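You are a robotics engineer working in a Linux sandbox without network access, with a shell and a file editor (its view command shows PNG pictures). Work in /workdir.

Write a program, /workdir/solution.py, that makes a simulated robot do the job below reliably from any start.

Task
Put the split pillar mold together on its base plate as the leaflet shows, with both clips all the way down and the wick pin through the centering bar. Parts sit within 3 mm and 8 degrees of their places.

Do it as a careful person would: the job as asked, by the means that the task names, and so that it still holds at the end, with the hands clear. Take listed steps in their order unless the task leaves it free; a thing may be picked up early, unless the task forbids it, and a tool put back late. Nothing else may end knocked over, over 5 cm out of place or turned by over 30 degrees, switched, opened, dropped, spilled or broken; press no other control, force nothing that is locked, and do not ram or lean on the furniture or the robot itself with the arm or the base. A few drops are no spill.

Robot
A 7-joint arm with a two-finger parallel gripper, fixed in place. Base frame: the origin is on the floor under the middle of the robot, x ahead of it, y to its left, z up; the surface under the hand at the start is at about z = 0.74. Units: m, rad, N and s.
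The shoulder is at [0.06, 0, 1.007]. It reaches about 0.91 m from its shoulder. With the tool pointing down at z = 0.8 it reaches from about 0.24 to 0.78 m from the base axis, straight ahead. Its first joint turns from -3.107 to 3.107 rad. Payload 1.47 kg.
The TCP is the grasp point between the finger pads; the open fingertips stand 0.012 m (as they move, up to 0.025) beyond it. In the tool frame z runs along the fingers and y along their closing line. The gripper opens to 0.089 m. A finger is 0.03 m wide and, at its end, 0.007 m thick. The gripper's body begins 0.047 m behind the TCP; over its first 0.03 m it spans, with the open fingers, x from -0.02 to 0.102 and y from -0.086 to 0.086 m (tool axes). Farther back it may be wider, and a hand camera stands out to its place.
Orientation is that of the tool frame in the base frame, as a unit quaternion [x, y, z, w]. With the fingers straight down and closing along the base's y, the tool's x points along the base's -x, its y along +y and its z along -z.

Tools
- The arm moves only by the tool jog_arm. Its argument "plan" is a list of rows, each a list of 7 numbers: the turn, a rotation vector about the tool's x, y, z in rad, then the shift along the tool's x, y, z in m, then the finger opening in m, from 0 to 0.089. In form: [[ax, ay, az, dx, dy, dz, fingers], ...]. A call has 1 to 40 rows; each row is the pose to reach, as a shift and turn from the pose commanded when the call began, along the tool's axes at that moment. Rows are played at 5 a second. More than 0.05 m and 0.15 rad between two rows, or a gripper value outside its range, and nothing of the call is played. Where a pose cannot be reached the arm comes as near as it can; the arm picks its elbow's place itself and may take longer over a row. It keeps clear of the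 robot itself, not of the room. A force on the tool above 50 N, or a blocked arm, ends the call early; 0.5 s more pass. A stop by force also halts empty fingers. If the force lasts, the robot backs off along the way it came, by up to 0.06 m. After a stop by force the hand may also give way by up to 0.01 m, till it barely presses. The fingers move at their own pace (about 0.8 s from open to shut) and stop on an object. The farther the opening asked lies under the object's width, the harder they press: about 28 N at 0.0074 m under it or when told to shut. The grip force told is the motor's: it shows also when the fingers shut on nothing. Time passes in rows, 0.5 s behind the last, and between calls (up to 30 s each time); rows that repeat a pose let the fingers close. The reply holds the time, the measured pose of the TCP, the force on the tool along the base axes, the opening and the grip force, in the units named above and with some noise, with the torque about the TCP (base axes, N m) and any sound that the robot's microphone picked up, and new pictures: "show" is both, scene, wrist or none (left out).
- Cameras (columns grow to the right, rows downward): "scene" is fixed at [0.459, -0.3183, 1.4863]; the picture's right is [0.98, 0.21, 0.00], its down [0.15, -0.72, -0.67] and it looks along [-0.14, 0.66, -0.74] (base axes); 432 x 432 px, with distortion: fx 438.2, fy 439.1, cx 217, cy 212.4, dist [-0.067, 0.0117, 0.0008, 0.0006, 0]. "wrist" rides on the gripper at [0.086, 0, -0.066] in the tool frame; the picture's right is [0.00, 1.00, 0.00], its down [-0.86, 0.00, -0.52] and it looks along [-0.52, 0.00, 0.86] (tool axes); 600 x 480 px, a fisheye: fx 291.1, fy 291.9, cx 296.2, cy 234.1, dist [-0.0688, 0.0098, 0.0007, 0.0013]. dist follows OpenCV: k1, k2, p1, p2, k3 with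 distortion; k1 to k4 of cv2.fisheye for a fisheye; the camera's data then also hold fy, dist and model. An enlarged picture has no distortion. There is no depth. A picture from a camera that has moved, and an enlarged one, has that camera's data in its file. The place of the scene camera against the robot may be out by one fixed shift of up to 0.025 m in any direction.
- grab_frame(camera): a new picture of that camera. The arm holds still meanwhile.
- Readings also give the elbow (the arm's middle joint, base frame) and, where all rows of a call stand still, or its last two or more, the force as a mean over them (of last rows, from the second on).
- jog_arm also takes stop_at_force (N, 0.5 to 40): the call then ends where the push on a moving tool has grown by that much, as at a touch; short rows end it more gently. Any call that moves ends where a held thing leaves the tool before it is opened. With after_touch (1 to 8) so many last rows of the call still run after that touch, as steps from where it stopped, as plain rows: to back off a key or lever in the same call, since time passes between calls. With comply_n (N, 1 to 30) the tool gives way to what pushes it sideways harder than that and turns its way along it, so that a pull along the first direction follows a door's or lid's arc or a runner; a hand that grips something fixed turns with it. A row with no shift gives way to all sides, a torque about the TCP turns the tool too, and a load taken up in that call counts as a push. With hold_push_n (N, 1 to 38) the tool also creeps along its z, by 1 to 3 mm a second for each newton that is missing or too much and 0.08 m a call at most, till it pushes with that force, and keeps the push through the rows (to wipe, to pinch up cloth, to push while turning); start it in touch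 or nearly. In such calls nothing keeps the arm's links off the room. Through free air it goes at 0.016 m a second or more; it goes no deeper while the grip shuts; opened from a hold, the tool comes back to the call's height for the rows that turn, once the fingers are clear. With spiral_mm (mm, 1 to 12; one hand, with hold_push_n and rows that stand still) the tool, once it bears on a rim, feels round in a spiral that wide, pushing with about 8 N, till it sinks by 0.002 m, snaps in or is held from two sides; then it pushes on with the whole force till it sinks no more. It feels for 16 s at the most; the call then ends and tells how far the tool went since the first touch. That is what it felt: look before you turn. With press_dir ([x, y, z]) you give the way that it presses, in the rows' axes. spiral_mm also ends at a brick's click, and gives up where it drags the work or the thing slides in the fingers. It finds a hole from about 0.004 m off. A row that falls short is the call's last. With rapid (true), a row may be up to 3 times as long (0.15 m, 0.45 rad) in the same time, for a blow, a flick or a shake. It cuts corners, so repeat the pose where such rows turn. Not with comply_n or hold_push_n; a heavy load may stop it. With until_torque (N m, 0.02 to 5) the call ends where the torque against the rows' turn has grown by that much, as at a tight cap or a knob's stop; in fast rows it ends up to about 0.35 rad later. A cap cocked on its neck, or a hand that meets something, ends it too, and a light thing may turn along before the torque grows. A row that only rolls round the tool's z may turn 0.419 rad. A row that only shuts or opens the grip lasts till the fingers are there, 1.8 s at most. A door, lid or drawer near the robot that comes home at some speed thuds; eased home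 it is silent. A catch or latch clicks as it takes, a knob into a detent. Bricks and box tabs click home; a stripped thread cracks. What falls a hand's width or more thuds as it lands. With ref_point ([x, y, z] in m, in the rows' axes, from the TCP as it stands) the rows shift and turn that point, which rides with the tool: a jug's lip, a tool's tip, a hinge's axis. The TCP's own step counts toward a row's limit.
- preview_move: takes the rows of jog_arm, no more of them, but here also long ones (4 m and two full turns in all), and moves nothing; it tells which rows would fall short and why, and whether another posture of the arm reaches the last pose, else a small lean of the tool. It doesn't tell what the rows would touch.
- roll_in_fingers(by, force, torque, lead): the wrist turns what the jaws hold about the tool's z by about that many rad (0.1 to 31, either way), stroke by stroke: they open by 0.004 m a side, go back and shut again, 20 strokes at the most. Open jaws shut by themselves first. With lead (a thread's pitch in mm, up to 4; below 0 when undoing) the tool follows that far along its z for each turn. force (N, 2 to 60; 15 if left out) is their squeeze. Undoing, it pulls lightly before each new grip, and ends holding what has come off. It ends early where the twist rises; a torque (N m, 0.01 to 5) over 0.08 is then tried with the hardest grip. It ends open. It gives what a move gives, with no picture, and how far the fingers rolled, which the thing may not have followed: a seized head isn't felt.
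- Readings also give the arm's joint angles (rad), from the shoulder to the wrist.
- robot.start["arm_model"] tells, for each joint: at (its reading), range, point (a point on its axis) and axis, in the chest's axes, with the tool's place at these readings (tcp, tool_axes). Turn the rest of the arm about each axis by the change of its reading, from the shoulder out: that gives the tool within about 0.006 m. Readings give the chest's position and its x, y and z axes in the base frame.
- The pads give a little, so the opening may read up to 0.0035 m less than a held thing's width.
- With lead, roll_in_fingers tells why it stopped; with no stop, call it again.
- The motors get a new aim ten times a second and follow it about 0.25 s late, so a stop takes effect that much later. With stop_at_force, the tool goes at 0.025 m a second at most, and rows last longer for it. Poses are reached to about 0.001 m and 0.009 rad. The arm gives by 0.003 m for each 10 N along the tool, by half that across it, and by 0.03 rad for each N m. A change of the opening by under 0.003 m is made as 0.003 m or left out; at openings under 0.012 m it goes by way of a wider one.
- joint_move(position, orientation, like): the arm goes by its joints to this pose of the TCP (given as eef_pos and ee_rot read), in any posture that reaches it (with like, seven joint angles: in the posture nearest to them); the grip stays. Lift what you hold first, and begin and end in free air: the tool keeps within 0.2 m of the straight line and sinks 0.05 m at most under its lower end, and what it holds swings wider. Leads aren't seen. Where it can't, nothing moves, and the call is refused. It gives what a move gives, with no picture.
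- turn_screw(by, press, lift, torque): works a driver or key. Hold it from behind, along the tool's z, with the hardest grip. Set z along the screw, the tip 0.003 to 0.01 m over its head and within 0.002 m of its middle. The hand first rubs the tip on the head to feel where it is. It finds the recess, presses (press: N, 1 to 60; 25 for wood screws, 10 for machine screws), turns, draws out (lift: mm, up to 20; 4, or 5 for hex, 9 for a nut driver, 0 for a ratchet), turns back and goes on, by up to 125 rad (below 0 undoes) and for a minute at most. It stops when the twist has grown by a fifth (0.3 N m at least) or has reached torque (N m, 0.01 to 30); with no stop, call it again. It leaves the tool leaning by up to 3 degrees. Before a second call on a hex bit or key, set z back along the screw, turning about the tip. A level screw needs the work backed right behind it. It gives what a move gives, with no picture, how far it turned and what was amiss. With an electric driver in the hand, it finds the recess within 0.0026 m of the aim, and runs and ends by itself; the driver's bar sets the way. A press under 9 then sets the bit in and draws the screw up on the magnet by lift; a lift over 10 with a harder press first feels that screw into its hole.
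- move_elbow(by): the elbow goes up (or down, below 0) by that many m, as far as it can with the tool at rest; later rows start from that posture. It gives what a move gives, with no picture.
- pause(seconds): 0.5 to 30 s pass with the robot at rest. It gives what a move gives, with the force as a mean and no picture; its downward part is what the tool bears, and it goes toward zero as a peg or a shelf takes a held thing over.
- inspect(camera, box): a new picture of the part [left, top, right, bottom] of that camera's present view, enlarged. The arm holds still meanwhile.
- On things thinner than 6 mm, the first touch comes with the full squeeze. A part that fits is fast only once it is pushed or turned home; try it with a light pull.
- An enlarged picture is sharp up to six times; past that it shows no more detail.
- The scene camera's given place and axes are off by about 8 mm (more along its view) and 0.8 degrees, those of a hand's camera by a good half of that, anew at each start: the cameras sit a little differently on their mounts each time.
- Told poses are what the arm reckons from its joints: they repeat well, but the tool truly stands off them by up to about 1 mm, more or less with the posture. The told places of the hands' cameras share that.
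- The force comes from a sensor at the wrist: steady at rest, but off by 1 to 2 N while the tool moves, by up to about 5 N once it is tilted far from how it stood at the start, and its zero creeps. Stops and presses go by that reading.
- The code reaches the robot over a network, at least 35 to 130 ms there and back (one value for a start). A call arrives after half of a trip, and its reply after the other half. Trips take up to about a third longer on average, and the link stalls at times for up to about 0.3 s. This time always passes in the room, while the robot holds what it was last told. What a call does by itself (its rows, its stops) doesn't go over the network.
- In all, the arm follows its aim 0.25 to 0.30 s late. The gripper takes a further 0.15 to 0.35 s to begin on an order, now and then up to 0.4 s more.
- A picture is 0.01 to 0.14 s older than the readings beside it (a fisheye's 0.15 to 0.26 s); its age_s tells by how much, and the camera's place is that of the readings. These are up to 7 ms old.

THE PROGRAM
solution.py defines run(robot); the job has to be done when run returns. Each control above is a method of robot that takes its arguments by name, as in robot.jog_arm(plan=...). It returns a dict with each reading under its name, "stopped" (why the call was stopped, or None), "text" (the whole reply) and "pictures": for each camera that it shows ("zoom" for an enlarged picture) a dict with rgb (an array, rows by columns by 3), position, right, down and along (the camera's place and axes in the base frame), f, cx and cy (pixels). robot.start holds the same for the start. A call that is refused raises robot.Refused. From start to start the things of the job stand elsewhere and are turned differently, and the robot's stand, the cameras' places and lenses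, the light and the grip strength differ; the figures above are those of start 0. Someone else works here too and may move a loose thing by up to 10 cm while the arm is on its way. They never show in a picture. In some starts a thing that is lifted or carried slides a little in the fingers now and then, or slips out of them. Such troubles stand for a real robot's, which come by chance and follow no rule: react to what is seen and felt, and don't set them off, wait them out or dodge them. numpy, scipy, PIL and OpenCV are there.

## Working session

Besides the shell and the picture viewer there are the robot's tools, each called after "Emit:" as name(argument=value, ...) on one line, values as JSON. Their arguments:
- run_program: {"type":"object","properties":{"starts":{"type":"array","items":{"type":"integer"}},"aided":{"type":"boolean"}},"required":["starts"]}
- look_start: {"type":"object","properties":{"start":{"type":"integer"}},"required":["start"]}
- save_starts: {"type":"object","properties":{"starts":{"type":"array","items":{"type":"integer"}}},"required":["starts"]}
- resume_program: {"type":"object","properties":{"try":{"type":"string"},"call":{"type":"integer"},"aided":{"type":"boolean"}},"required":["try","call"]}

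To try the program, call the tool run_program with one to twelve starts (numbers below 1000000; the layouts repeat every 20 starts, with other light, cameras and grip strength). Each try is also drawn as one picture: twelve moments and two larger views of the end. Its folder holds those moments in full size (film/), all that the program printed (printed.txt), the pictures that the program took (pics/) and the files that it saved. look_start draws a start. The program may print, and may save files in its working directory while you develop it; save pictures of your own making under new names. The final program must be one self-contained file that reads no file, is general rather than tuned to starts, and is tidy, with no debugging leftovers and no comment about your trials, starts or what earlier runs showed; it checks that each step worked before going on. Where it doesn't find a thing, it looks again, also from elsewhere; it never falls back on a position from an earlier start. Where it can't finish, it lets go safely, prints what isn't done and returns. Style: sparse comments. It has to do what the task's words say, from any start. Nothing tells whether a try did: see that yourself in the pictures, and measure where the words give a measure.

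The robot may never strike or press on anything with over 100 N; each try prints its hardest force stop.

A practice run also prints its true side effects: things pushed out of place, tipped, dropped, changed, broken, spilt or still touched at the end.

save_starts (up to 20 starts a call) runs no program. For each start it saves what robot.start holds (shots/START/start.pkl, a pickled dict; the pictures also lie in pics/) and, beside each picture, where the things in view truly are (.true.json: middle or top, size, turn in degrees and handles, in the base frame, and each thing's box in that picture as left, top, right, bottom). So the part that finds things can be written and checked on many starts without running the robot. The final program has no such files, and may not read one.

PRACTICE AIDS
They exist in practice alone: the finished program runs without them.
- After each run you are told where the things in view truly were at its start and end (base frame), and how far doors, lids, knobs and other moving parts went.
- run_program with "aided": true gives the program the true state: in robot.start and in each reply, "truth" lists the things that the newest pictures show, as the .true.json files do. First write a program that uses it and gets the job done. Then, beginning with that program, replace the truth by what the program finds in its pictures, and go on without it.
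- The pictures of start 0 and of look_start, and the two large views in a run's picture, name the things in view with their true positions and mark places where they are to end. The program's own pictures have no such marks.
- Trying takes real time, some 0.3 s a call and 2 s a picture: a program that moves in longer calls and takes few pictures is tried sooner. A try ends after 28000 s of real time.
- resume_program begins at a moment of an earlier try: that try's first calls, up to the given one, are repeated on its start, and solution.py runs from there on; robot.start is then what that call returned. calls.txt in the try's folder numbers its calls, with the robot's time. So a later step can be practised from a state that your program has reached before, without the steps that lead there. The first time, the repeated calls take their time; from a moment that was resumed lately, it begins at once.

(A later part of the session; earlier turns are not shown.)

```bash
cd /workdir; ls; ls dev; ls runs | tail -5; cat runs/012_start12/trace.txt | head -150
```

```text
__pycache__
dev
pics
runs
shots
solution.py
start0
view
b1.py
b2.py
b3.py
b4.py
build.sh
c1.py
c2.py
c3.py
common.py
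d1.py
d2.py
dbg.py
e1.py
e2.py
e3.py
ev.py
lib0.py
m1.py
mont.py
p1_core.py
p2_fit.py
p3_shapes.py
p4_arm.py
p5_find.py
p6_job.py
t_arm.py
t_arm2.py
t_cal.py
t_survey.py
011_start16
011_start17
011_start18
011_start19
012_start12
   21 detect base plate [412.8 -76.3 740. ] 159.2
   21 calibrate [-1.3  0.7 -4.4 -2.1  0.9  5.4 -4.4  6.3  6.7] #18 0.70/1297
   40 detect seal [397.3 126.5 740. ] 1.0
   40 detect wick pin [ 599.5 -228.9  754. ] -0.9
   40 detect half [540.2 154.1 740. ] -72.7
   40 detect half [ 539.4 -214.6  740. ] 85.7
   40 detect clip [ 524.6 -116.2  740. ] -66.5
   40 detect clip [474.5 136.8 740. ] 80.5
   40 detect collar [578.7 334.4 740. ] 4.6
   40 detect centering bar [598.  -22.8 740. ] 127.0
   40 choose ---- seal cost 0.1 lean 0.0 roll 0.00
   56 see seal True [398.  127.4 740. ] -3.9 #19 0.68/98 0.69/98
   57 see seal True [398.2 127.3 740. ] -17.4 #20 0.79/100 0.72/100
   59 move True z 0.7721 F [-0.1, 0.3, -0.2] o 0.0561  
   62 see_held True o 0.0394 at [-0.6 -0.8 33. ] tilt [0.8 0. ] #21 0.81/75
   68 see_held True o 0.0394 at [-1.1 -0.8 33.4] tilt [1.2 0.1] #22 0.83/75
   70 see_held True o 0.0394 at [-0.7 -0.7 33. ] tilt [1.1 0. ] #23 0.84/75
   70 see base plate True [412.3 -75.6 740. ] 158.8 #24 0.72/120 0.72/120
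   71 move False z 0.7878 F [0.3, -0.3, -0.6] o 0.0394 stopped in row 11: the force on the tool changed by as much as was ask 
   81 move False z 0.7929 F [-0.5, 0.5, 1.8] o 0.0000 stopped in row 21: the force on the tool changed by as much as was ask 
   91 see base plate True [411.9 -75.4 740. ] 158.9 #25 0.66/160 0.66/160
   90 inspect_seat seal [ 1.1 -0.8  1.6  0.1  0.2  0. ] #26 0.87/98 0.87/98
   66 place ok
   91 choose ---- wick pin cost 0.0 lean 0.0 roll 0.00
   99 see wick pin True [ 599.6 -228.6  754. ] -1.1 #27 0.75/132 0.74/132
  100 see wick pin True [ 599.3 -228.3  754. ] 0.3 #28 0.74/132 0.74/132
  102 move True z 0.8754 F [0.1, 0.2, -0.1] o 0.0258  
  107 see_held True o 0.0041 at [ -1.8  -0.2 124.6] tilt [ 1.4 -0.3] #29 0.68/110
  113 see_held True o 0.0041 at [ -3.4  -0.3 127.2] tilt [ 2.1 -0.3] #30 0.68/111
  115 see_held True o 0.0041 at [ -1.7  -0.4 124.2] tilt [ 1.9 -0.2] #31 0.81/111
  115 see base plate True [411.  -75.5 740. ] 158.9 #32 0.79/141 0.79/141
  115 see_held True o 0.0041 at [ -1.4  -0.4 123.6] tilt [ 1.5 -0.3] #33 0.80/111
  117 see_held True o 0.0041 at [ -1.4  -0.4 123.8] tilt [ 1.4 -0.3] #34 0.80/110
  117 see base plate True [411.1 -75.2 740. ] 158.9 #35 0.79/142 0.79/142
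  118 move True z 0.8830 F [0.2, 0.3, 0.4] o 0.0041  
  126 see base plate True [411.7 -75.5 740. ] 158.8 #36 0.78/144 0.78/144
  125 inspect_seat wick pin [ 0.2 -0.3 -1.5  0.3 -0.3 -0.2] #37 0.82/132 0.82/132
  110 place ok
  126 choose ---- half cost 1.0 lean 0.0 roll 0.00
  131 see half True [540.7 154.8 740. ] -72.8 #38 0.71/234 0.71/234
  132 see half True [540.9 154.6 740. ] -72.9 #39 0.70/236 0.70/236
  134 move True z 0.8510 F [-0.1, 0.2, 0.0] o 0.0619  
  137 see_held True o 0.0490 at [-11.2  -0.4 111.1] tilt [-0.1 -0.2] #40 0.64/188
  143 see_held True o 0.0490 at [-11.3  -0.3 111.1] tilt [-0.1 -0.3] #41 0.68/188
  146 see_held True o 0.0490 at [-11.6  -0.3 111.3] tilt [-0.  -0.3] #42 0.56/188 0.56/188 0.28/197 0.35/183 0.24/194 0.29/186
  146 see base plate True [411.3 -75.3 740. ] 158.9 #43 0.78/105 0.78/105
  147 move True z 0.8644 F [-1.6, 0.3, 4.2] o 0.0490  
  156 see base plate True [411.4 -75.4 740. ] 158.9 #44 0.63/141 0.63/141
  155 inspect_seat half [ 0.5 -0.4  0.6 -0.4 -0.1  0.3] #45 0.53/235 0.53/235
  141 place ok
  156 choose ---- half cost 1.0 lean 0.0 roll 0.00
  165 see half True [ 539.3 -214.9  740. ] 85.4 #46 0.64/235 0.64/235
  167 see half True [ 539.4 -215.6  740. ] 85.4 #47 0.64/236 0.64/236
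  168 move True z 0.8514 F [-0.1, 0.3, -0.2] o 0.0619  
  172 see_held True o 0.0490 at [-15.4  -0.5 111.1] tilt [ 0.3 -0.2] #48 0.61/193 0.61/193 0.26/200 0.33/191 0.22/203 0.15/194
  178 see_held True o 0.0490 at [-15.5  -0.5 111.2] tilt [ 0.2 -0.1] #49 0.61/193 0.61/194 0.24/202 0.33/185 0.18/197 0.22/187
  180 see_held True o 0.0490 at [-15.4  -0.5 111.2] tilt [ 0.2 -0.1] #50 0.64/193
  180 see base plate True [411.1 -75.6 740. ] 158.9 #51 0.82/102 0.82/102
  181 move True z 0.8870 F [0.0, 0.4, -1.3] o 0.0490  
  188 move True z 0.8650 F [0.3, 0.1, 3.6] o 0.0490  
  196 see base plate True [411.3 -76.  740. ] 158.9 #52 0.82/107 0.82/107
  195 inspect_seat half [-0.4 -0.4  1.1 -0.1 -0.3  0.9] #53 0.43/235 0.47/235
  176 place ok
  196 choose ---- clip cost 2.3 lean 0.0 roll 0.00
  201 see clip True [ 525.6 -116.4  740. ] -67.6 #54 0.84/199 0.84/199
  203 see clip True [ 525.8 -116.2  740. ] -67.7 #55 0.82/199 0.82/199
  204 move True z 0.8046 F [-0.1, 0.3, -0.2] o 0.0320  
  208 see_held True o 0.0177 at [-8.2 -0.3 64.3] tilt [ 0.6 -0.7] #56 0.79/113
  213 see_held True o 0.0177 at [-8.3 -0.3 64.7] tilt [ 0.1 -0.6] #57 0.74/112
  215 see_held True o 0.0177 at [-8.2 -0.3 64.4] tilt [ 0.3 -0.6] #58 0.77/112
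  215 see base plate True [411.7 -75.7 740. ] 159.0 #59 0.80/115 0.80/115
  216 move True z 0.8359 F [-1.5, 0.6, 4.7] o 0.0177  
  230 see base plate True [412.1 -75.6 740. ] 159.0 #60 0.77/88 0.77/88
  229 inspect_seat clip [ 0.3 -0.5  1.2 -0.2  0.6  0.3] #61 0.82/199 0.82/199
  212 place ok
  230 choose ---- clip cost 2.6 lean 0.0 roll 0.00
  235 see clip True [474.2 137.4 740. ] 80.0 #62 0.83/199 0.83/199
  237 see clip True [474.  137.3 740. ] 80.1 #63 0.81/199 0.81/199
  238 move True z 0.8046 F [0.1, 0.2, -0.2] o 0.0320  
  242 see_held True o 0.0177 at [-8.  -0.2 64.9] tilt [ 0.2 -0.6] #64 0.74/114
  249 see_held True o 0.0177 at [-8.1 -0.2 65. ] tilt [ 0.3 -0.6] #65 0.68/112
  250 see_held True o 0.0177 at [-8.1 -0.2 64.8] tilt [ 0.4 -0.6] #66 0.67/112
  250 see base plate True [410.8 -75.8 740. ] 158.9 #67 0.80/114 0.80/114
  252 move True z 0.8360 F [-1.7, 0.5, 4.9] o 0.0177  
  265 see base plate True [411.1 -76.  740. ] 158.9 #68 0.80/87 0.80/87
  264 inspect_seat clip [ 0.6 -0.1  1.4 -0.2  0.6 -0.3] #69 0.82/199 0.82/199
  246 place ok
  265 choose ---- collar cost 0.0 lean 0.0 roll 0.00
  275 see collar True [579.4 335.5 740. ] 0.2 #70 0.64/152 0.65/153
  277 see collar True [579.7 335.2 740. ] -1.3 #71 0.69/153 0.69/153
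  278 move True z 0.7769 F [0.5, 0.0, -0.7] o 0.0721  
  282 see_held True o 0.0571 at [ 0.8 -0.8 36.5] tilt [-0.6  0. ] #72 0.66/116
  289 see_held True o 0.0571 at [ 0.5 -0.8 36.7] tilt [ 0.1 -0.1] #73 0.61/117 0.40/125 0.43/116 0.61/118 0.35/118 0.33/130
  291 see_held True o 0.0571 at [ 0.6 -0.7 36.7] tilt [-0.2 -0.2] #74 0.67/117
  291 see base plate True [411.9 -75.6 740. ] 158.9 #75 0.80/107 0.80/107
  292 move True z 0.8795 F [-1.0, 0.7, 4.0] o 0.0571  
  300 see base plate True [411.8 -75.7 740. ] 158.9 #76 0.78/108 0.78/108
  299 inspect_seat collar [ 0.1 -0.5  1.2 -0.7  0.1 -0.3] #77 0.71/152 0.71/152
  286 place ok
  300 choose ---- centering bar cost 0.1 lean 0.0 roll 0.00
  305 see centering bar True [598.5 -22.2 740. ] 126.7 #78 0.77/126 0.77/126
  307 see centering bar True [599.1 -22.4 740. ] 126.6 #79 0.72/127 0.72/127
  308 move True z 0.7727 F [0.3, -0.5, -0.4] o 0.0323  
  312 see_held True o 0.0160 at [ 0.2 -0.8 32.5] tilt [-0.  -0.1] #80 0.75/90
  317 see_held True o 0.0160 at [ 0.4 -0.8 32.3] tilt [-0.2  0. ] #81 0.80/90
  318 see_held True o 0.0160 at [ 0.4 -0.8 32.3] tilt [-0.1  0.2] #82 0.82/90
  318 see base plate True [411.6 -75.6 740. ] 158.9 #83 0.79/105 0.79/105
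  319 move False z 0.8959 F [0.4, 0.0, -0.1] o 0.0160 stopped in row 22: the force on the tool changed by as much as was ask 
  329 see base plate True [411.7 -75.7 740. ] 158.9 #84 0.81/106 0.81/106
  328 inspect_seat centering bar [-0.4  0.3  0.3  0.3 -0.2  0. ] #85 0.76/127 0.76/127
  315 place ok
```

```bash
cd /workdir/dev; cat p1_core.py p2_fit.py p3_shapes.py
```

```text
"""Assembles the split pillar mold: seal, wick pin, two halves, two clips, collar, centering bar."""
import cv2
import numpy as np
from scipy.ndimage import gaussian_filter1d
from scipy.spatial.transform import Rotation

MM = 1e-3
PI = np.pi
UP = np.array([0.0, 0.0, 1.0])
TABLE = 0.74


# ---------------------------------------------------------------- poses

def pose(p=(0, 0, 0), R=None):
    T = np.eye(4)
    T[:3, 3] = p
    if R is not None:
        T[:3, :3] = R
    return T


def turn(v):
    return cv2.Rodrigues(np.asarray(v, float))[0]


def rotvec(R):
    return Rotation.from_matrix(R[:3, :3]).as_rotvec()


def upright(x, y, z, yaw):
    return pose((x, y, z), turn((0, 0, yaw)))


def nudge(v):
    return pose(v[:3], turn(v[3:6]))


def inv(T):
    return pose(-T[:3, :3].T @ T[:3, 3], T[:3, :3].T)


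def apply(T, P):
    return np.asarray(P, float) @ T[:3, :3].T + T[:3, 3]


def shifted(T, d):
    return pose(T[:3, 3] + d, T[:3, :3])


def yaw_of(T):
    return np.arctan2(T[1, 0] - T[0, 1], T[0, 0] + T[1, 1])


def wrap(a):
    return (a + PI) % (2 * PI) - PI


def hand(p, heading, pitch=0.0):
    """Tool pose with the fingers down and the camera looking along `heading`."""
    return pose(p, turn((0, 0, heading)) @ turn((0, pitch, 0)) @ np.diag([-1.0, 1.0, -1.0]))


def heading_of(T):
    return np.arctan2(-T[0, 1], T[1, 1])


# ---------------------------------------------------------------- pictures

class View:
    """A picture, the told pose of its camera and the pose and opening of the hand."""

    def __init__(self, pic, tool=None, opening=None):
        self.rgb = np.ascontiguousarray(pic['rgb'], np.uint8)
        self.h, self.w = self.rgb.shape[:2]
        self.f = np.array([pic['f'], pic.get('fy', pic['f'])], float)
        self.c = np.array([pic['cx'], pic['cy']], float)
        self.dist = pic.get('dist')
        self.fisheye = pic.get('model') == 'fisheye'
        axes = np.stack([pic['right'], pic['down'], pic['along']], 1)
        self.told = pose(pic['position'], Rotation.from_matrix(axes).as_matrix())
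        self.cam = self.told
        self.tool = tool
        self.opening = opening

    def pixels(self, Q):
        x, y, z = Q[..., 0], Q[..., 1], Q[..., 2]
        k = self.dist
        if self.fisheye:
            r = np.hypot(x, y) + 1e-12
            a = np.arctan2(r, z)
            b = a * a
            s = a * (1 + b * (k[0] + b * (k[1] + b * (k[2] + b * k[3])))) / r
            u, v = x * s, y * s
        else:
            z = np.maximum(z, 1e-3)
            u, v = x / z, y / z
            if k is not None:
                b = np.minimum(u * u + v * v, 2.0)
                s = 1 + b * (k[0] + b * (k[1] + b * k[4]))
                u, v = (u * s + 2 * k[2] * u * v + k[3] * (b + 2 * u * u),
                        v * s + k[2] * (b + 2 * v * v) + 2 * k[3] * u * v)
        return np.stack([u, v], -1) * self.f + self.c

    def project(self, P):
        return self.pixels(apply(inv(self.cam), P))

    def inside(self, uv, margin=2):
        ok = ((uv[..., 0] > margin) & (uv[..., 0] < self.w - 1 - margin)
              & (uv[..., 1] > margin) & (uv[..., 1] < self.h - 1 - margin))
        if self.fisheye:
            ok &= np.linalg.norm(uv - self.c, axis=-1) < 0.96 * self.f[0]
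        return ok

    def sample(self, uv):
        uv = uv.astype(np.float32)
        return cv2.remap(self.rgb.astype(np.float32), uv[..., 0], uv[..., 1], cv2.INTER_LINEAR,
                         borderMode=cv2.BORDER_REPLICATE)


# ---------------------------------------------------------------- fitting outlines to pictures

def hull(Q):
    """Indices of the outline of camera-frame points, and that outline on the plane z = 1."""
    xy = (Q[:, :2] / np.maximum(Q[:, 2:], 1e-3)).astype(np.float32)
    idx = cv2.convexHull(xy, returnPoints=False)[:, 0]
    return idx, xy[idx].astype(float)


def covered(Q, corners, margin):
    """Which camera-frame points lie within the outline of the convex body with these corners."""
    if corners[:, 2].max() < 0.01:
        return np.zeros(len(Q), bool)
    _, poly = hull(corners)
    side = np.roll(poly, -1, 0) - poly
    out = np.stack([side[:, 1], -side[:, 0]], 1) / (np.linalg.norm(side, axis=1, keepdims=True) + 1e-12)
    depth = np.maximum(Q[:, 2], 1e-3)
    gap = (Q[:, :2] / depth[:, None]) @ out.T - (poly * out).sum(1)
    return gap.max(1) < margin / depth


def spread(line, step):
    """Evenly spaced points along a polyline, with its direction at each."""
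    side = np.diff(line, axis=0)
    length = np.linalg.norm(side, axis=1) + 1e-12
    ends = np.cumsum(length)
    n = max(1, int(round(ends[-1] / step)))
    s = (np.arange(n) + 0.5) * ends[-1] / n
    k = np.searchsorted(ends, s)
    way = side[k] / length[k, None]
    return line[k + 1] - way * (ends[k] - s)[:, None], way


def edge_points(shape, T, blockers=()):
    """Points on the visible edges of a shape at the pose T in the camera's frame."""
    bodies = [apply(T, b.corners) for b in shape.bodies]
    found = []
    for i, body in enumerate(shape.bodies):
        if body.cue is None:
            continue
        idx, _ = hull(bodies[i])
        P, way = spread(body.corners[np.r_[idx, idx[0]]], shape.step)
        keep = np.ones(len(P), bool) if body.where is None else body.where(P, way)
        for j in body.behind:
            keep &= ~covered(apply(T, P), bodies[j], 0.3 * MM)
        found.append((P[keep], way[keep], body.cue))
    eye = inv(T)[:3, 3]
    for line in shape.lines:
        P, way = spread(line.points, line.step or shape.step)
        keep = (eye - P) @ line.facing > 0.05 * np.linalg.norm(eye - P, axis=1)
        for j in line.behind:
            keep &= ~covered(apply(T, P), bodies[j], 0.3 * MM)
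        found.append((P[keep], way[keep], line.cue))
    P = np.vstack([f[0] for f in found])
    way = np.vstack([f[1] for f in found])
    cue = np.vstack([np.tile(f[2], (len(f[0]), 1)) for f in found])
    keep = apply(T, P)[:, 2] > 0.02
    for corners in blockers:
        keep &= ~covered(apply(T, P), corners, 1.0 * MM)
    return P[keep], way[keep], cue[keep]


class Edges:
    """Candidate edges in one picture, searched across the edges of a shape."""
    KEEP = 4

    def __init__(self, view, shape, T, reach, blockers=()):
        P, way, cue = edge_points(shape, T, blockers)
        uv = view.pixels(apply(T, P))
        along = view.pixels(apply(T, P + way * 0.2 * MM)) - uv
        size = np.linalg.norm(along, axis=1)
        self.scale = view.f[0] / np.linalg.norm(apply(T, P), axis=1)
        ok = view.inside(uv, 4) & (size > 0.04 * MM * self.scale)
        self.view, self.P, self.uv, self.scale, cue = view, P[ok], uv[ok], self.scale[ok], cue[ok]
        self.count = int(ok.sum())
        if not self.count:
            return
        along = along[ok] / size[ok, None]
        self.normal = np.stack([along[:, 1], -along[:, 0]], 1)
        pitch = max(0.5, np.median(self.scale) * 0.08 * MM)
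        half = int(np.ceil(reach * np.median(self.scale) / pitch)) + 7
        s = np.arange(-half, half + 1) * pitch
        grid = self.uv[:, None] + s[None, :, None] * self.normal[:, None]
        sideways = np.clip(self.scale * 0.25 * MM, 0.7, 2.5)[:, None, None] * along[:, None]
        profile = view.sample(np.concatenate([grid + k * sideways for k in (-2, -1, 0, 1, 2)]))
        profile = profile.reshape(5, self.count, len(s), 3).mean(0)
        slope = gaussian_filter1d(profile, 2.0, axis=1, order=1, mode='nearest') * 7
        slope /= gaussian_filter1d(profile, 6.0, axis=1, mode='nearest') + 12
        signed = -np.einsum('nsc,nc->ns', slope, cue)
        tint = slope - slope.mean(2, keepdims=True)
        plain = np.sqrt(0.5 * slope.mean(2) ** 2 + 2 * (tint ** 2).sum(2))
        power = np.where(np.abs(cue).sum(1)[:, None] > 0, signed, plain)
        a, b, c = power[:, :-2], power[:, 1:-1], power[:, 2:]
        peak = np.where((b > a) & (b >= c) & (b > 0.035) & view.inside(grid[:, 1:-1]), b, 0)
        peak[:, :3] = peak[:, -3:] = 0
        best = np.argsort(-peak, axis=1)[:, :self.KEEP]
        rows = np.arange(self.count)[:, None]
        bend = np.minimum((a - 2 * b + c)[rows, best], -1e-9)
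        self.offset = s[1:-1][best] + np.clip(0.5 * (a - c)[rows, best] / bend, -1, 1) * pitch
        power = peak[rows, best]
        self.weight = power / (power + 0.08) * np.sqrt(power / (power[:, :1] + 1e-9))

    def moved(self, T):
        return ((self.view.pixels(apply(T, self.P)) - self.uv) * self.normal).sum(1)

    def match(self, T, width):
        """Distance in metres from each point to its likeliest candidate, and that one's weight."""
        miss = (self.offset - self.moved(T)[:, None]) / self.scale[:, None]
        like = self.weight * np.exp(-0.5 * (miss / width) ** 2)
        rows, k = np.arange(self.count), like.argmax(1)
        return miss[rows, k], like[rows, k]


class Fit:
    """Moves the parameters x, from zero, until the shapes lie on the edges in the pictures.

    sights(x) lists (view, shape, pose in the camera's frame, blockers); `play` is the
    expected size of each parameter; `reach` is how far the edges may lie off at first.
    """

    def __init__(self, sights, play, reach, fine=0.25 * MM):
        play = np.asarray(play, float)
        x = np.zeros(len(play))
        width = reach / 2
        info = np.diag(play ** -2.0)
        for last in (False,) * 8 + (True,):
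            last = last or width <= fine
            width = max(width, fine)
            edges = [Edges(v, s, T, 2.5 * width, b) for v, s, T, b in sights(x)]
            used = [i for i, e in enumerate(edges) if e.count]
            if not used:
                break
            for _ in range(6):
                now = sights(x)
                steps = [sights(x + d) for d in np.eye(len(x)) * 1e-5]
                J = np.vstack([np.stack([(edges[i].moved(s[i][2]) - edges[i].moved(now[i][2]))
                                         / edges[i].scale / 1e-5 for s in steps], 1) for i in used])
                miss, like = map(np.concatenate, zip(*[edges[i].match(now[i][2], width) for i in used]))
                W = like / (2 * width) ** 2
                info = J.T @ (J * W[:, None]) + np.diag(play ** -2.0)
                dx = np.linalg.solve(info, J.T @ (W * miss) - x / play ** 2)
                x = x + dx
                if np.abs(J @ dx).max() < 0.05 * width:
                    break
            if last:
                break
            width *= 0.55
        self.x = x
        self.doubt = np.sqrt(np.diag(np.linalg.inv(info)))
        self.edges, self.seen, self.hits = edges, [], []
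        for e, sight in zip(edges, sights(x)):
            self.seen.append(e.count)
            self.hits.append(e.match(sight[2], 1.6 * fine)[1] if e.count else np.zeros(0))
        self.count = sum(self.seen)
        self.score = float(np.concatenate(self.hits).mean()) if self.count else 0.0


# ---------------------------------------------------------------- shapes (mm; origin under the middle)

ANY = np.zeros(3)
BLUER = np.array([-1.0, 0.0, 1.0])
REDDER = np.array([1.0, -1.0, 0.0])
LIGHTER = np.full(3, 0.25)


class Body:
    """A convex piece. Its outline is an edge, with the colour change `cue` towards its inside."""

    def __init__(self, corners, cue=None, behind=(), where=None):
        self.corners = np.asarray(corners, float) * MM
        self.cue, self.behind, self.where = cue, behind, where


class Line:
    """An edge on a face, with the colour change `cue` towards its right as seen from outside."""

    def __init__(self, points, cue, facing=UP, behind=(), step=None):
        self.points = np.asarray(points, float) * MM
        self.cue, self.facing, self.behind, self.step = cue, np.asarray(facing, float), behind, step


class Shape:
    def __init__(self, bodies, lines=(), step=2.0):
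        self.bodies, self.lines, self.step = bodies, lines, step * MM


def arc(r, z, start=0.0, end=2 * PI, n=48):
    a = np.linspace(end, start, n + 1)
    return np.stack([r * np.cos(a), r * np.sin(a), np.full(n + 1, float(z))], 1)


def lathe(*profile, start=0.0, end=2 * PI):
    return np.vstack([arc(r, z, start, end) for r, z in profile])


def box(xs, ys, zs, bevel=0.0):
    corners = np.array([(x, y, z) for x in xs for y in ys for z in zs], float)
    if not bevel:
        return corners
    inward = np.sign(corners.mean(0) - corners) * bevel
    return np.vstack([corners + inward * (1 - e) for e in np.eye(3)])


def loop(points, z):
    """A closed outline from its corners, given anticlockwise."""
    return [(x, y, z) for x, y in [*points, points[0]][::-1]]


def plate_shape():
    top = np.vstack([box((-64.35, 64.35), (-49.5, 49.5), (11.8,)), box((-63.15, 63.15), (-48.3, 48.3), (13,))])
    straight = lambda P, way: (np.abs(P[:, 0]) < 0.061) | (np.abs(P[:, 1]) < 0.046)
    return Shape([Body(top, BLUER, where=straight)], [Line(arc(2, 20), LIGHTER, step=0.8 * MM)], 3)


def seal_shape():
    return Shape([Body(lathe((20.2, 1.8), (20.2, 14), (18.25, 16)), REDDER)],
                 [Line(arc(4.25, 14.4), -LIGHTER, step=1.2 * MM)])


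def pin_shape():
    return Shape([Body(lathe((2, 10), (2, 126), (0.7, 131.6)), ANY, where=lambda P, way: P[:, 2] > 0.02),
                  Body(lathe((13, 8), (13, 9.8)))],
                 [Line(arc(12.95, 9.8), ANY, behind=(0,), step=1.0 * MM)], 4)


def half_shape():
    tube = Body(lathe((24.2, 0), (24.2, 99), (23.4, 99.7), end=PI), ANY, behind=(1, 2, 3, 4),
                where=lambda P, way: (np.hypot(P[:, 0], P[:, 1]) > 0.0238) & (P[:, 2] < 0.098))
    flanges, feet, lines = [], [], []
    for k, s in enumerate((1, -1)):
        flange = np.vstack([box((22 * s, 35.8 * s), (0, 5), (17.5, 75.5)), box((22 * s, 34.1 * s), (0, 1), (86.5,))])
        flanges.append(Body(flange, ANY, behind=(0, 3 + k), where=lambda P, way: np.abs(P[:, 0]) > 0.026))
        feet.append(Body(box((21.4 * s, 40.8 * s), (0, 8), (0, 17.5)), ANY, behind=(0, 1 + k),
                         where=lambda P, way: (np.abs(P[:, 0]) > 0.026) & (P[:, 2] < 0.017)))
        ledge = [(25 * s, 8, 17.5), (40.8 * s, 8, 17.5), (40.8 * s, 0, 17.5), (37 * s, 0, 17.5)][::s]
        lines.append(Line(ledge, BLUER, behind=(0, 1 + k), step=1.2 * MM))
        lines.append(Line([(23.2 * s, 0, 99.7), (21.2 * s, 0, 99.7)][::s], BLUER, step=0.5 * MM))
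    lines += [Line(arc(23.4, 99.7, end=PI), BLUER, step=1.5 * MM),
              Line(arc(21.0, 99.7, end=PI)[::-1], BLUER, step=1.5 * MM)]
    return Shape([tube, *flanges, *feet], lines, 3)


def clip_shape():
    face = [(-6.35, -8.7), (6.35, -8.7), (6.35, 8.7), (-6.35, 8.7), (-6.35, 4.2), (-2.5, 4.2), (-2.5, 6.1),
            (3.3, 6.1), (3.3, -6.1), (-2.5, -6.1), (-2.5, -4.2), (-6.35, -4.2)]
    solid = lambda P, way: (P[:, 0] > -0.006) | (np.abs(P[:, 1]) > 0.004)
    return Shape([Body(box((-6.35, 6.35), (-8.7, 8.7), (0, 57.8)), BLUER, where=solid)],
                 [Line(loop(face, 57.8), np.array([0, 0, 0.75]), step=1.0 * MM)], 1.5)


def collar_shape():
    return Shape([Body(lathe((28.25, 0), (28.25, 27.5)), REDDER, where=lambda P, way: P[:, 2] < 0.027)],
                 [Line(arc(28.15, 27.5), ANY), Line(arc(25.15, 27.5), -LIGHTER)], 3)


def bar_shape():
    low = lambda P, way: P[:, 2] < 0.016
    feet = [Body(box((30 * s, 39.8 * s), (-8, 8), (0, 8)), ANY, behind=(0,), where=low) for s in (1, -1)]
    top = loop([(-39.8, -8), (39.8, -8), (39.8, 8), (-39.8, 8)], 16.7)
    return Shape([Body(box((-39.8, 39.8), (-8, 8), (8, 16.7)), ANY, behind=(1, 2), where=low), *feet],
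                 [*(Line(top[k:k + 2], ANY, step=(3.0 if k % 2 else 1.0) * MM) for k in range(4)),
                  Line(arc(2.95, 16.7), -LIGHTER, step=0.6 * MM)], 4)


def reach_of_fingers(opening):
    """How far the fingertips stand beyond the TCP; they swing forward as they shut."""
    return np.sqrt(0.055 ** 2 - (opening / 2 - 0.009) ** 2) - 0.030


def finger_bodies(opening):
    w, z = opening / 2 / MM, reach_of_fingers(opening) / MM
    bodies = []
    for s in (1, -1):
        bodies += [box((-15.5, 15.5), (s * w, s * (w + 7)), (z - 38, z)),
                   box((-8, 8), (s * w, s * (w + 13)), (z - 45, z - 8)),
                   np.vstack([box((-13, 13), (s * w, s * (w + 20)), (z - 40,)),
                              box((-13, 13), (s * w, s * (w + 42)), (z - 60, z - 70))])]
    return [b * MM for b in bodies] + [box((-20, 20), (-50, 50), (-47, -70)) * MM]


def hand_boxes(opening):
    """The hand as boxes (low corner, high corner) in the tool's frame; the two fingers come first."""
    w, z = opening / 2 / MM, reach_of_fingers(opening) / MM
    boxes = [((-15, w, z - 45), (15, w + 13, z)), ((-15, -w - 13, z - 45), (15, -w, z)),
             ((-13, w, z - 75), (13, w + 42, z - 48)), ((-13, -w - 42, z - 75), (13, -w, z - 48)),
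             ((-20, -50, -140), (20, 50, -47)), ((20, -30, -140), (115, 30, -55)),
             ((-55, -30, -140), (-20, 30, -100))]
    return np.array(boxes) * MM


def columns(shape, T):
    """Points on the upright walls that rise from the table to the outline of each piece of a shape."""
    points = []
    for body in shape.bodies:
        corners = apply(T, body.corners)
        outline = cv2.convexHull(corners[:, :2].astype(np.float32))[:, 0]
        rim, _ = spread(np.vstack([outline, outline[:1]]), 0.007)
        points += [np.c_[rim, np.full(len(rim), z)] for z in np.arange(corners[:, 2].max(), TABLE, -0.015)]
    return np.vstack(points)


def clearance(points, H, boxes):
    """The distance between these points and the boxes of a hand at the pose H."""
    Q = apply(inv(H), points)
    Q = Q[np.linalg.norm(Q, axis=1) < 0.2][:, None]
    out = np.maximum(np.maximum(boxes[:, 0] - Q, Q - boxes[:, 1]), 0)
    return np.linalg.norm(out, axis=2).min(initial=0.1)
```

```bash
cd /workdir/dev; cat p4_arm.py p5_find.py
```

```text
# ---------------------------------------------------------------- the arm

OPEN = 0.089


class GiveUp(Exception):
    pass


class Chain:
    """The arm's kinematics."""
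    SPARE = np.array([0.15, 0.15, 0.15, 0.35, 0.15, 0.15, 0.15])

    def __init__(self, start):
        model = start['arm_model']
        chest = pose(start['chest position'], np.transpose(start['chest axes']))
        self.rest = np.array(model['at'])
        self.axes = np.array(model['axis']) @ chest[:3, :3].T
        self.axes /= np.linalg.norm(self.axes, axis=1, keepdims=True)
        self.points = apply(chest, model['point'])
        self.tool = chest @ pose(model['tcp'], Rotation.from_matrix(np.transpose(model['tool_axes'])).as_matrix())
        self.low, self.high = np.transpose(model['range']) + [self.SPARE, -self.SPARE]
        self.shoulder = self.points[0]

    def azimuth(self, p):
        return np.arctan2(p[1] - self.shoulder[1], p[0] - self.shoulder[0])

    def radius(self, p):
        return np.hypot(p[0] - self.shoulder[0], p[1] - self.shoulder[1])

    def around(self, azimuth, radius, z):
        return np.r_[self.shoulder[:2] + radius * np.array([np.cos(azimuth), np.sin(azimuth)]), z]

    def forward(self, q):
        T = np.eye(4)
        axes, points = np.zeros((2, 7, 3))
        for i in range(7):
            axes[i], points[i] = T[:3, :3] @ self.axes[i], apply(T, self.points[i])
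            R = turn(self.axes[i] * (q[i] - self.rest[i]))
            T = T @ pose(self.points[i] - R @ self.points[i], R)
        T = T @ self.tool
        return T, np.hstack([np.cross(axes, T[:3, 3] - points), 0.2 * axes]).T

    def solve(self, T):
        """Joint angles for a tool pose, with the elbow up and room to every limit, or None."""
        az = self.azimuth(T[:3, 3])
        roll = wrap(az - heading_of(T) - PI)
        q = self.refine(T, np.array([az, 0.1, 0, 1.7, 0, 1.3, roll]))
        if q is None and abs(roll) > 2.6:
            s = -np.sign(roll)
            q = self.refine(T, np.array([az + 1.2 * s, -0.6, -0.9 * s, 2.1, -0.5 * s, 1.4, -2.5 * s]))
        return q

    def refine(self, T, seed):
        q = np.clip(seed, self.low, self.high)
        even = np.diag([0, 0, 1, 0, 1, 0, 0]) * 1e-5 + np.eye(7) * 1e-7
        for _ in range(40):
            X, J = self.forward(q)
            miss = np.r_[T[:3, 3] - X[:3, 3], 0.2 * cv2.Rodrigues(T[:3, :3] @ X[:3, :3].T)[0][:, 0]]
            A, b = J.T @ J + even, J.T @ miss - even @ q
            dq = np.linalg.solve(A, b)
            stuck = ((q <= self.low) & (dq < 0)) | ((q >= self.high) & (dq > 0))
            dq = np.linalg.solve(A + np.diag(stuck * 1e3), b)
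            q = np.clip(q + dq * min(1, 0.3 / (np.abs(dq).max() + 1e-9)), self.low, self.high)
            if np.abs(dq).max() < 2e-3:
                break
        return q if np.linalg.norm(miss) < 1.5 * MM else None


class Arm:
    """Moves the hand and takes pictures. `aim` is the pose that was last commanded."""

    def __init__(self, robot):
        self.robot, self.now = robot, robot.start
        self.chain = Chain(robot.start)
        self.aim, self.grip = self.tool, OPEN
        self.lens = View(robot.start['pictures']['wrist'])
        self.mount = inv(self.tool) @ self.lens.told

    @property
    def tool(self):
        return pose(self.now['eef_pos'], Rotation.from_quat(self.now['ee_rot']).as_matrix())

    @property
    def opening(self):
        return self.now['opening']

    def move(self, T=None, grip=None, step=0.04, hold=1, **options):
        """Goes straight to T. Returns whether the move ran to its end."""
        T = self.aim if T is None else T
        self.grip = self.grip if grip is None else float(grip)
        D = inv(self.aim) @ T
        v = np.r_[rotvec(D), D[:3, 3]]
        n = int(np.clip(np.ceil(max(np.linalg.norm(v[3:]) / step, np.linalg.norm(v[:3]) / 0.12)), 1, 40 - hold))
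        rows = [[*map(float, v * min(k, n) / n), self.grip] for k in range(1, n + hold + 1)]
        self.now = self.robot.jog_arm(plan=rows, **options)
        way = T[:3, 3] - self.aim[:3, 3]
        if self.now['stopped'] and np.linalg.norm(way) > 1e-6:
            part = np.clip((self.tool[:3, 3] - self.aim[:3, 3]) @ way / (way @ way), 0, 1)
            T = self.aim @ nudge(np.r_[v[3:], v[:3]] * part)
        self.aim = T
        if np.linalg.norm(self.tool[:3, 3] - T[:3, 3]) > 0.012:
            self.aim = self.tool
            return False
        return not self.now['stopped']

    def jump(self, T, q):
        self.now = self.robot.joint_move(position=[float(c) for c in T[:3, 3]], like=[float(c) for c in q],
                                         orientation=[float(c) for c in Rotation.from_matrix(T[:3, :3]).as_quat()])
        self.aim = self.tool if self.now['stopped'] else T
        return not self.now['stopped']

    def travel(self, T):
        """Goes through free air to T, close to the straight line. Returns whether it arrived."""
        goal = self.chain.solve(T)
        if goal is None:
            return False
        begin, here = np.array(self.now['joint angles']), self.tool[:3, 3]
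        n = int(np.ceil(max(np.abs((goal - begin) / [0.7, 0.7, 0.7, 1.0, 1.0, 1.0, 3.0]).max(), 1e-3)))
        for k in range(1, n):
            q = begin + (goal - begin) * k / n
            W = self.chain.forward(q)[0]
            p = here + (T[:3, 3] - here) * k / n
            p = self.chain.around(self.chain.azimuth(p), max(self.chain.radius(p), 0.28), p[2])
            better = self.chain.refine(pose(p, W[:3, :3]), q)
            try:
                if not (self.jump(W, q) if better is None else self.jump(pose(p, W[:3, :3]), better)):
                    return False
            except self.robot.Refused:
                continue
        try:
            return self.jump(T, goal)
        except self.robot.Refused:
            return False

    def look(self, points, margin=0.01):
        """An enlarged picture from the hand of the region round these points."""
        self.lens.cam = self.tool @ self.mount
        points = np.atleast_2d(points)
        Q = apply(inv(self.lens.cam), np.vstack([points + d * margin for d in (*np.eye(3), *-np.eye(3))]))
        flat = np.clip(Q[:, :2] / np.maximum(Q[:, 2:], 0.02), -1.2, 1.2)
        middle = self.lens.pixels(np.r_[(flat.min(0) + flat.max(0)) / 2, 1])
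        middle = np.clip(middle, 60, np.array([self.lens.w, self.lens.h]) - 60)
        room = min(*middle, self.lens.w - middle[0], self.lens.h - middle[1])
        half = np.clip(np.ptp(flat, axis=0).max() * self.lens.f[0] / 2, 45, room)
        reply = self.robot.inspect(camera='wrist', box=[int(c) for c in (*(middle - half), *(middle + half))])
        view = View(reply['pictures']['zoom'], self.tool, self.opening)
        view.cam = self.lens.cam
        return view


# ---------------------------------------------------------------- finding things on the table

def fingers(view):
    """The hand's pieces in the frame of its camera."""
    T = inv(view.cam) @ view.tool
    return [apply(T, b) for b in finger_bodies(view.opening)]


def from_above(view, X, Y, z, pitch):
    """The picture laid on a grid at the height z, and where it shows anything."""
    mask = np.ones((view.h, view.w), np.uint8)
    for corners in fingers(view):
        outline = cv2.convexHull(np.clip(view.pixels(corners), -5000, 5000).astype(np.int32))
        cv2.fillConvexPoly(mask, outline, 0)
    mask = cv2.erode(mask, np.ones((int(0.04 * view.f[0]),) * 2, np.uint8))
    mask[:3] = mask[-3:] = mask[:, :3] = mask[:, -3:] = 0
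    uv = view.project(np.stack([X, Y, np.full_like(X, z)], -1)).astype(np.float32)
    blur = max(0.3, 0.4 * pitch * view.f[0] / (view.cam[2, 3] - z))
    rgb = cv2.remap(cv2.GaussianBlur(view.rgb.astype(np.float32), (0, 0), blur), uv, None, cv2.INTER_LINEAR)
    return rgb, cv2.remap(mask, uv, None, cv2.INTER_NEAREST) > 0


class Grid:
    def __init__(self, low, high, pitch):
        self.low, self.pitch = np.asarray(low[:2]), pitch
        self.X, self.Y = np.meshgrid(np.arange(low[0], high[0], pitch), np.arange(low[1], high[1], pitch))

    def layers(self, views, z):
        """For each view: the part of the grid that it covers, its picture there, and where that is valid."""
        for view in views:
            rays = (box((0, view.w), (0, view.h), (0,))[:, :2] - view.c) / view.f
            rays = np.c_[rays, np.ones(4)] @ view.cam[:3, :3].T
            hits = view.cam[:3, 3] + rays * (z - view.cam[2, 3]) / np.minimum(rays[:, 2:], -0.2)
            (x0, y0), (x1, y1) = np.maximum(self.cell([hits.min(0), hits.max(0)]), 0)
            area = np.s_[y0:y1, x0:x1]
            if min(self.X[area].shape) > 8:
                yield (area, *from_above(view, self.X[area], self.Y[area], z, self.pitch))

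    def cell(self, P):
        return np.round((np.asarray(P)[..., :2] - self.low) / self.pitch).astype(int)


def edge_strength(rgb, cue, directions):
    """For each direction, how clearly the colour changes by `cue` that way."""
    colour = np.log(cv2.GaussianBlur(rgb, (0, 0), 0.6) + 12)
    gx, gy = (cv2.Sobel(colour, cv2.CV_32F, *d) / 3 for d in ((1, 0), (0, 1)))
    if cue.any():
        g = gx @ cue + 1j * (gy @ cue)
    else:
        mix = np.array([[0.24, 0.24, 0.24], [1.0, -1.0, 0.0], [0.58, 0.58, -1.15]]).T
        g = np.sqrt(((gx @ mix + 1j * (gy @ mix)) ** 2).sum(2))
    size = np.abs(g) + 1e-9
    maps = []
    for a in directions:
        c = (g.real * np.cos(a) + g.imag * np.sin(a)) / size
        c = np.maximum(c, 0) ** 2 if cue.any() else c * c
        maps.append(cv2.dilate((c * c * size / (size + 0.12)).astype(np.float32), np.ones((3, 3), np.uint8)))
    return np.array(maps)


def candidates(views, shape, rest, low, high, pitch, yaws, count):
    """The likeliest poses, between the corners low and high, of a shape that lies as `rest`."""
    P, way, cues = edge_points(shape, inv(hand((0, 0, 20), 0)) @ rest)
    P, way = apply(rest, P), way @ rest[:3, :3].T
    z = np.median(P[P[:, 2] >= np.percentile(P[:, 2], 50), 2])
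    keep = (np.abs(P[:, 2] - z) < 0.012) & (np.abs(way[:, 2]) < 0.5)
    keep = np.flatnonzero(keep)[::max(1, keep.sum() // 60)]
    P, inward, cues = P[keep], np.arctan2(-way[keep, 0], way[keep, 1]), cues[keep]
    kinds, which = np.unique(cues, axis=0, return_inverse=True)
    pad = int(np.abs(P[:, :2]).max() * 1.42 / pitch) + 2
    grid = Grid(np.asarray(low[:2]) - pad * pitch, np.asarray(high[:2]) + pad * pitch, pitch)
    directions = np.arange(16) * PI / 8
    maps = np.zeros((len(kinds), 16, *grid.X.shape), np.float32)
    seen = np.zeros(grid.X.shape, np.float32)
    for area, rgb, valid in grid.layers(views, z):
        seen[area] += valid
        for m, cue in zip(maps, kinds):
            m[(slice(None), *area)] += edge_strength(rgb, cue, directions) * valid
    maps *= 255 / np.maximum(seen, 1)
    maps = maps.astype(np.uint8)
    h, w = np.array(seen.shape) - 2 * pad
    best, best_yaw = np.zeros((h, w), np.uint16), np.zeros((h, w), np.float32)
    for yaw in yaws:
        total = np.zeros((h, w), np.uint16)
        cells = np.round(apply(upright(0, 0, 0, yaw), P)[:, :2] / pitch).astype(int) + pad
        for (i, j), a, k in zip(cells, inward, which.ravel()):
            total += maps[k, int(round((a + yaw) * 8 / PI)) % 16, j:j + h, i:i + w]
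        best_yaw[total > best] = yaw
        best = np.maximum(best, total)
    found, clear = [], int(0.015 / pitch)
    for _ in range(count):
        j, i = np.unravel_index(best.argmax(), best.shape)
        T = upright(grid.X[j + pad, i + pad], grid.Y[j + pad, i + pad], 0, best_yaw[j, i]) @ rest
        found.append((best[j, i] / 255 / len(P), T))
        best[max(j - clear, 0):j + clear, max(i - clear, 0):i + clear] = 0
    return found


def slid(T, x):
    """The pose T after a shift and a turn on the table."""
    return pose(T[:3, 3] + (x[0], x[1], 0), turn((0, 0, x[2])) @ T[:3, :3])


def fit_on_table(views, shape, T, reach, fine=0.25 * MM, others=()):
    """Refines the place and turn of a shape that rests on the table."""
    blockers = [fingers(v) + [apply(inv(v.cam), b) for b in others] for v in views]
    fit = Fit(lambda x: [(v, shape, inv(v.cam) @ slid(T, x), b) for v, b in zip(views, blockers)],
              [2 * reach, 2 * reach, 0.2], reach, fine)
    fit.pose = slid(T, fit.x)
    return fit


class Clutter:
    """A map of where the pictures show no bare table."""

    def __init__(self, views, low, high):
        self.grid = Grid(low, high, 0.005)
        layers = [(area, np.log(rgb + 8), valid) for area, rgb, valid in self.grid.layers(views, TABLE)]
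        tints = [np.diff(colour, axis=2) for _, colour, _ in layers]
        wood = np.median(np.vstack([t[l[2]] for t, l in zip(tints, layers)]), axis=0)
        bare = np.zeros(self.grid.X.shape, np.uint8)
        for (area, _, valid), tint in zip(layers, tints):
            bare[area] |= valid & (np.abs(tint - wood) < [0.1, 0.17]).all(2)
        bare = cv2.morphologyEx(bare, cv2.MORPH_CLOSE, np.ones((3, 3), np.uint8))
        self.taken = 1 - cv2.morphologyEx(bare, cv2.MORPH_OPEN, np.ones((5, 5), np.uint8))

    def forget(self, p, radius):
        cv2.circle(self.taken, self.grid.cell(p).tolist(), int(radius / self.grid.pitch), 0, -1)

    def share(self, points):
        i, j = np.clip(self.grid.cell(points), 0, np.array(self.taken.shape[::-1]) - 1).T
        return self.taken[j, i].mean()
```

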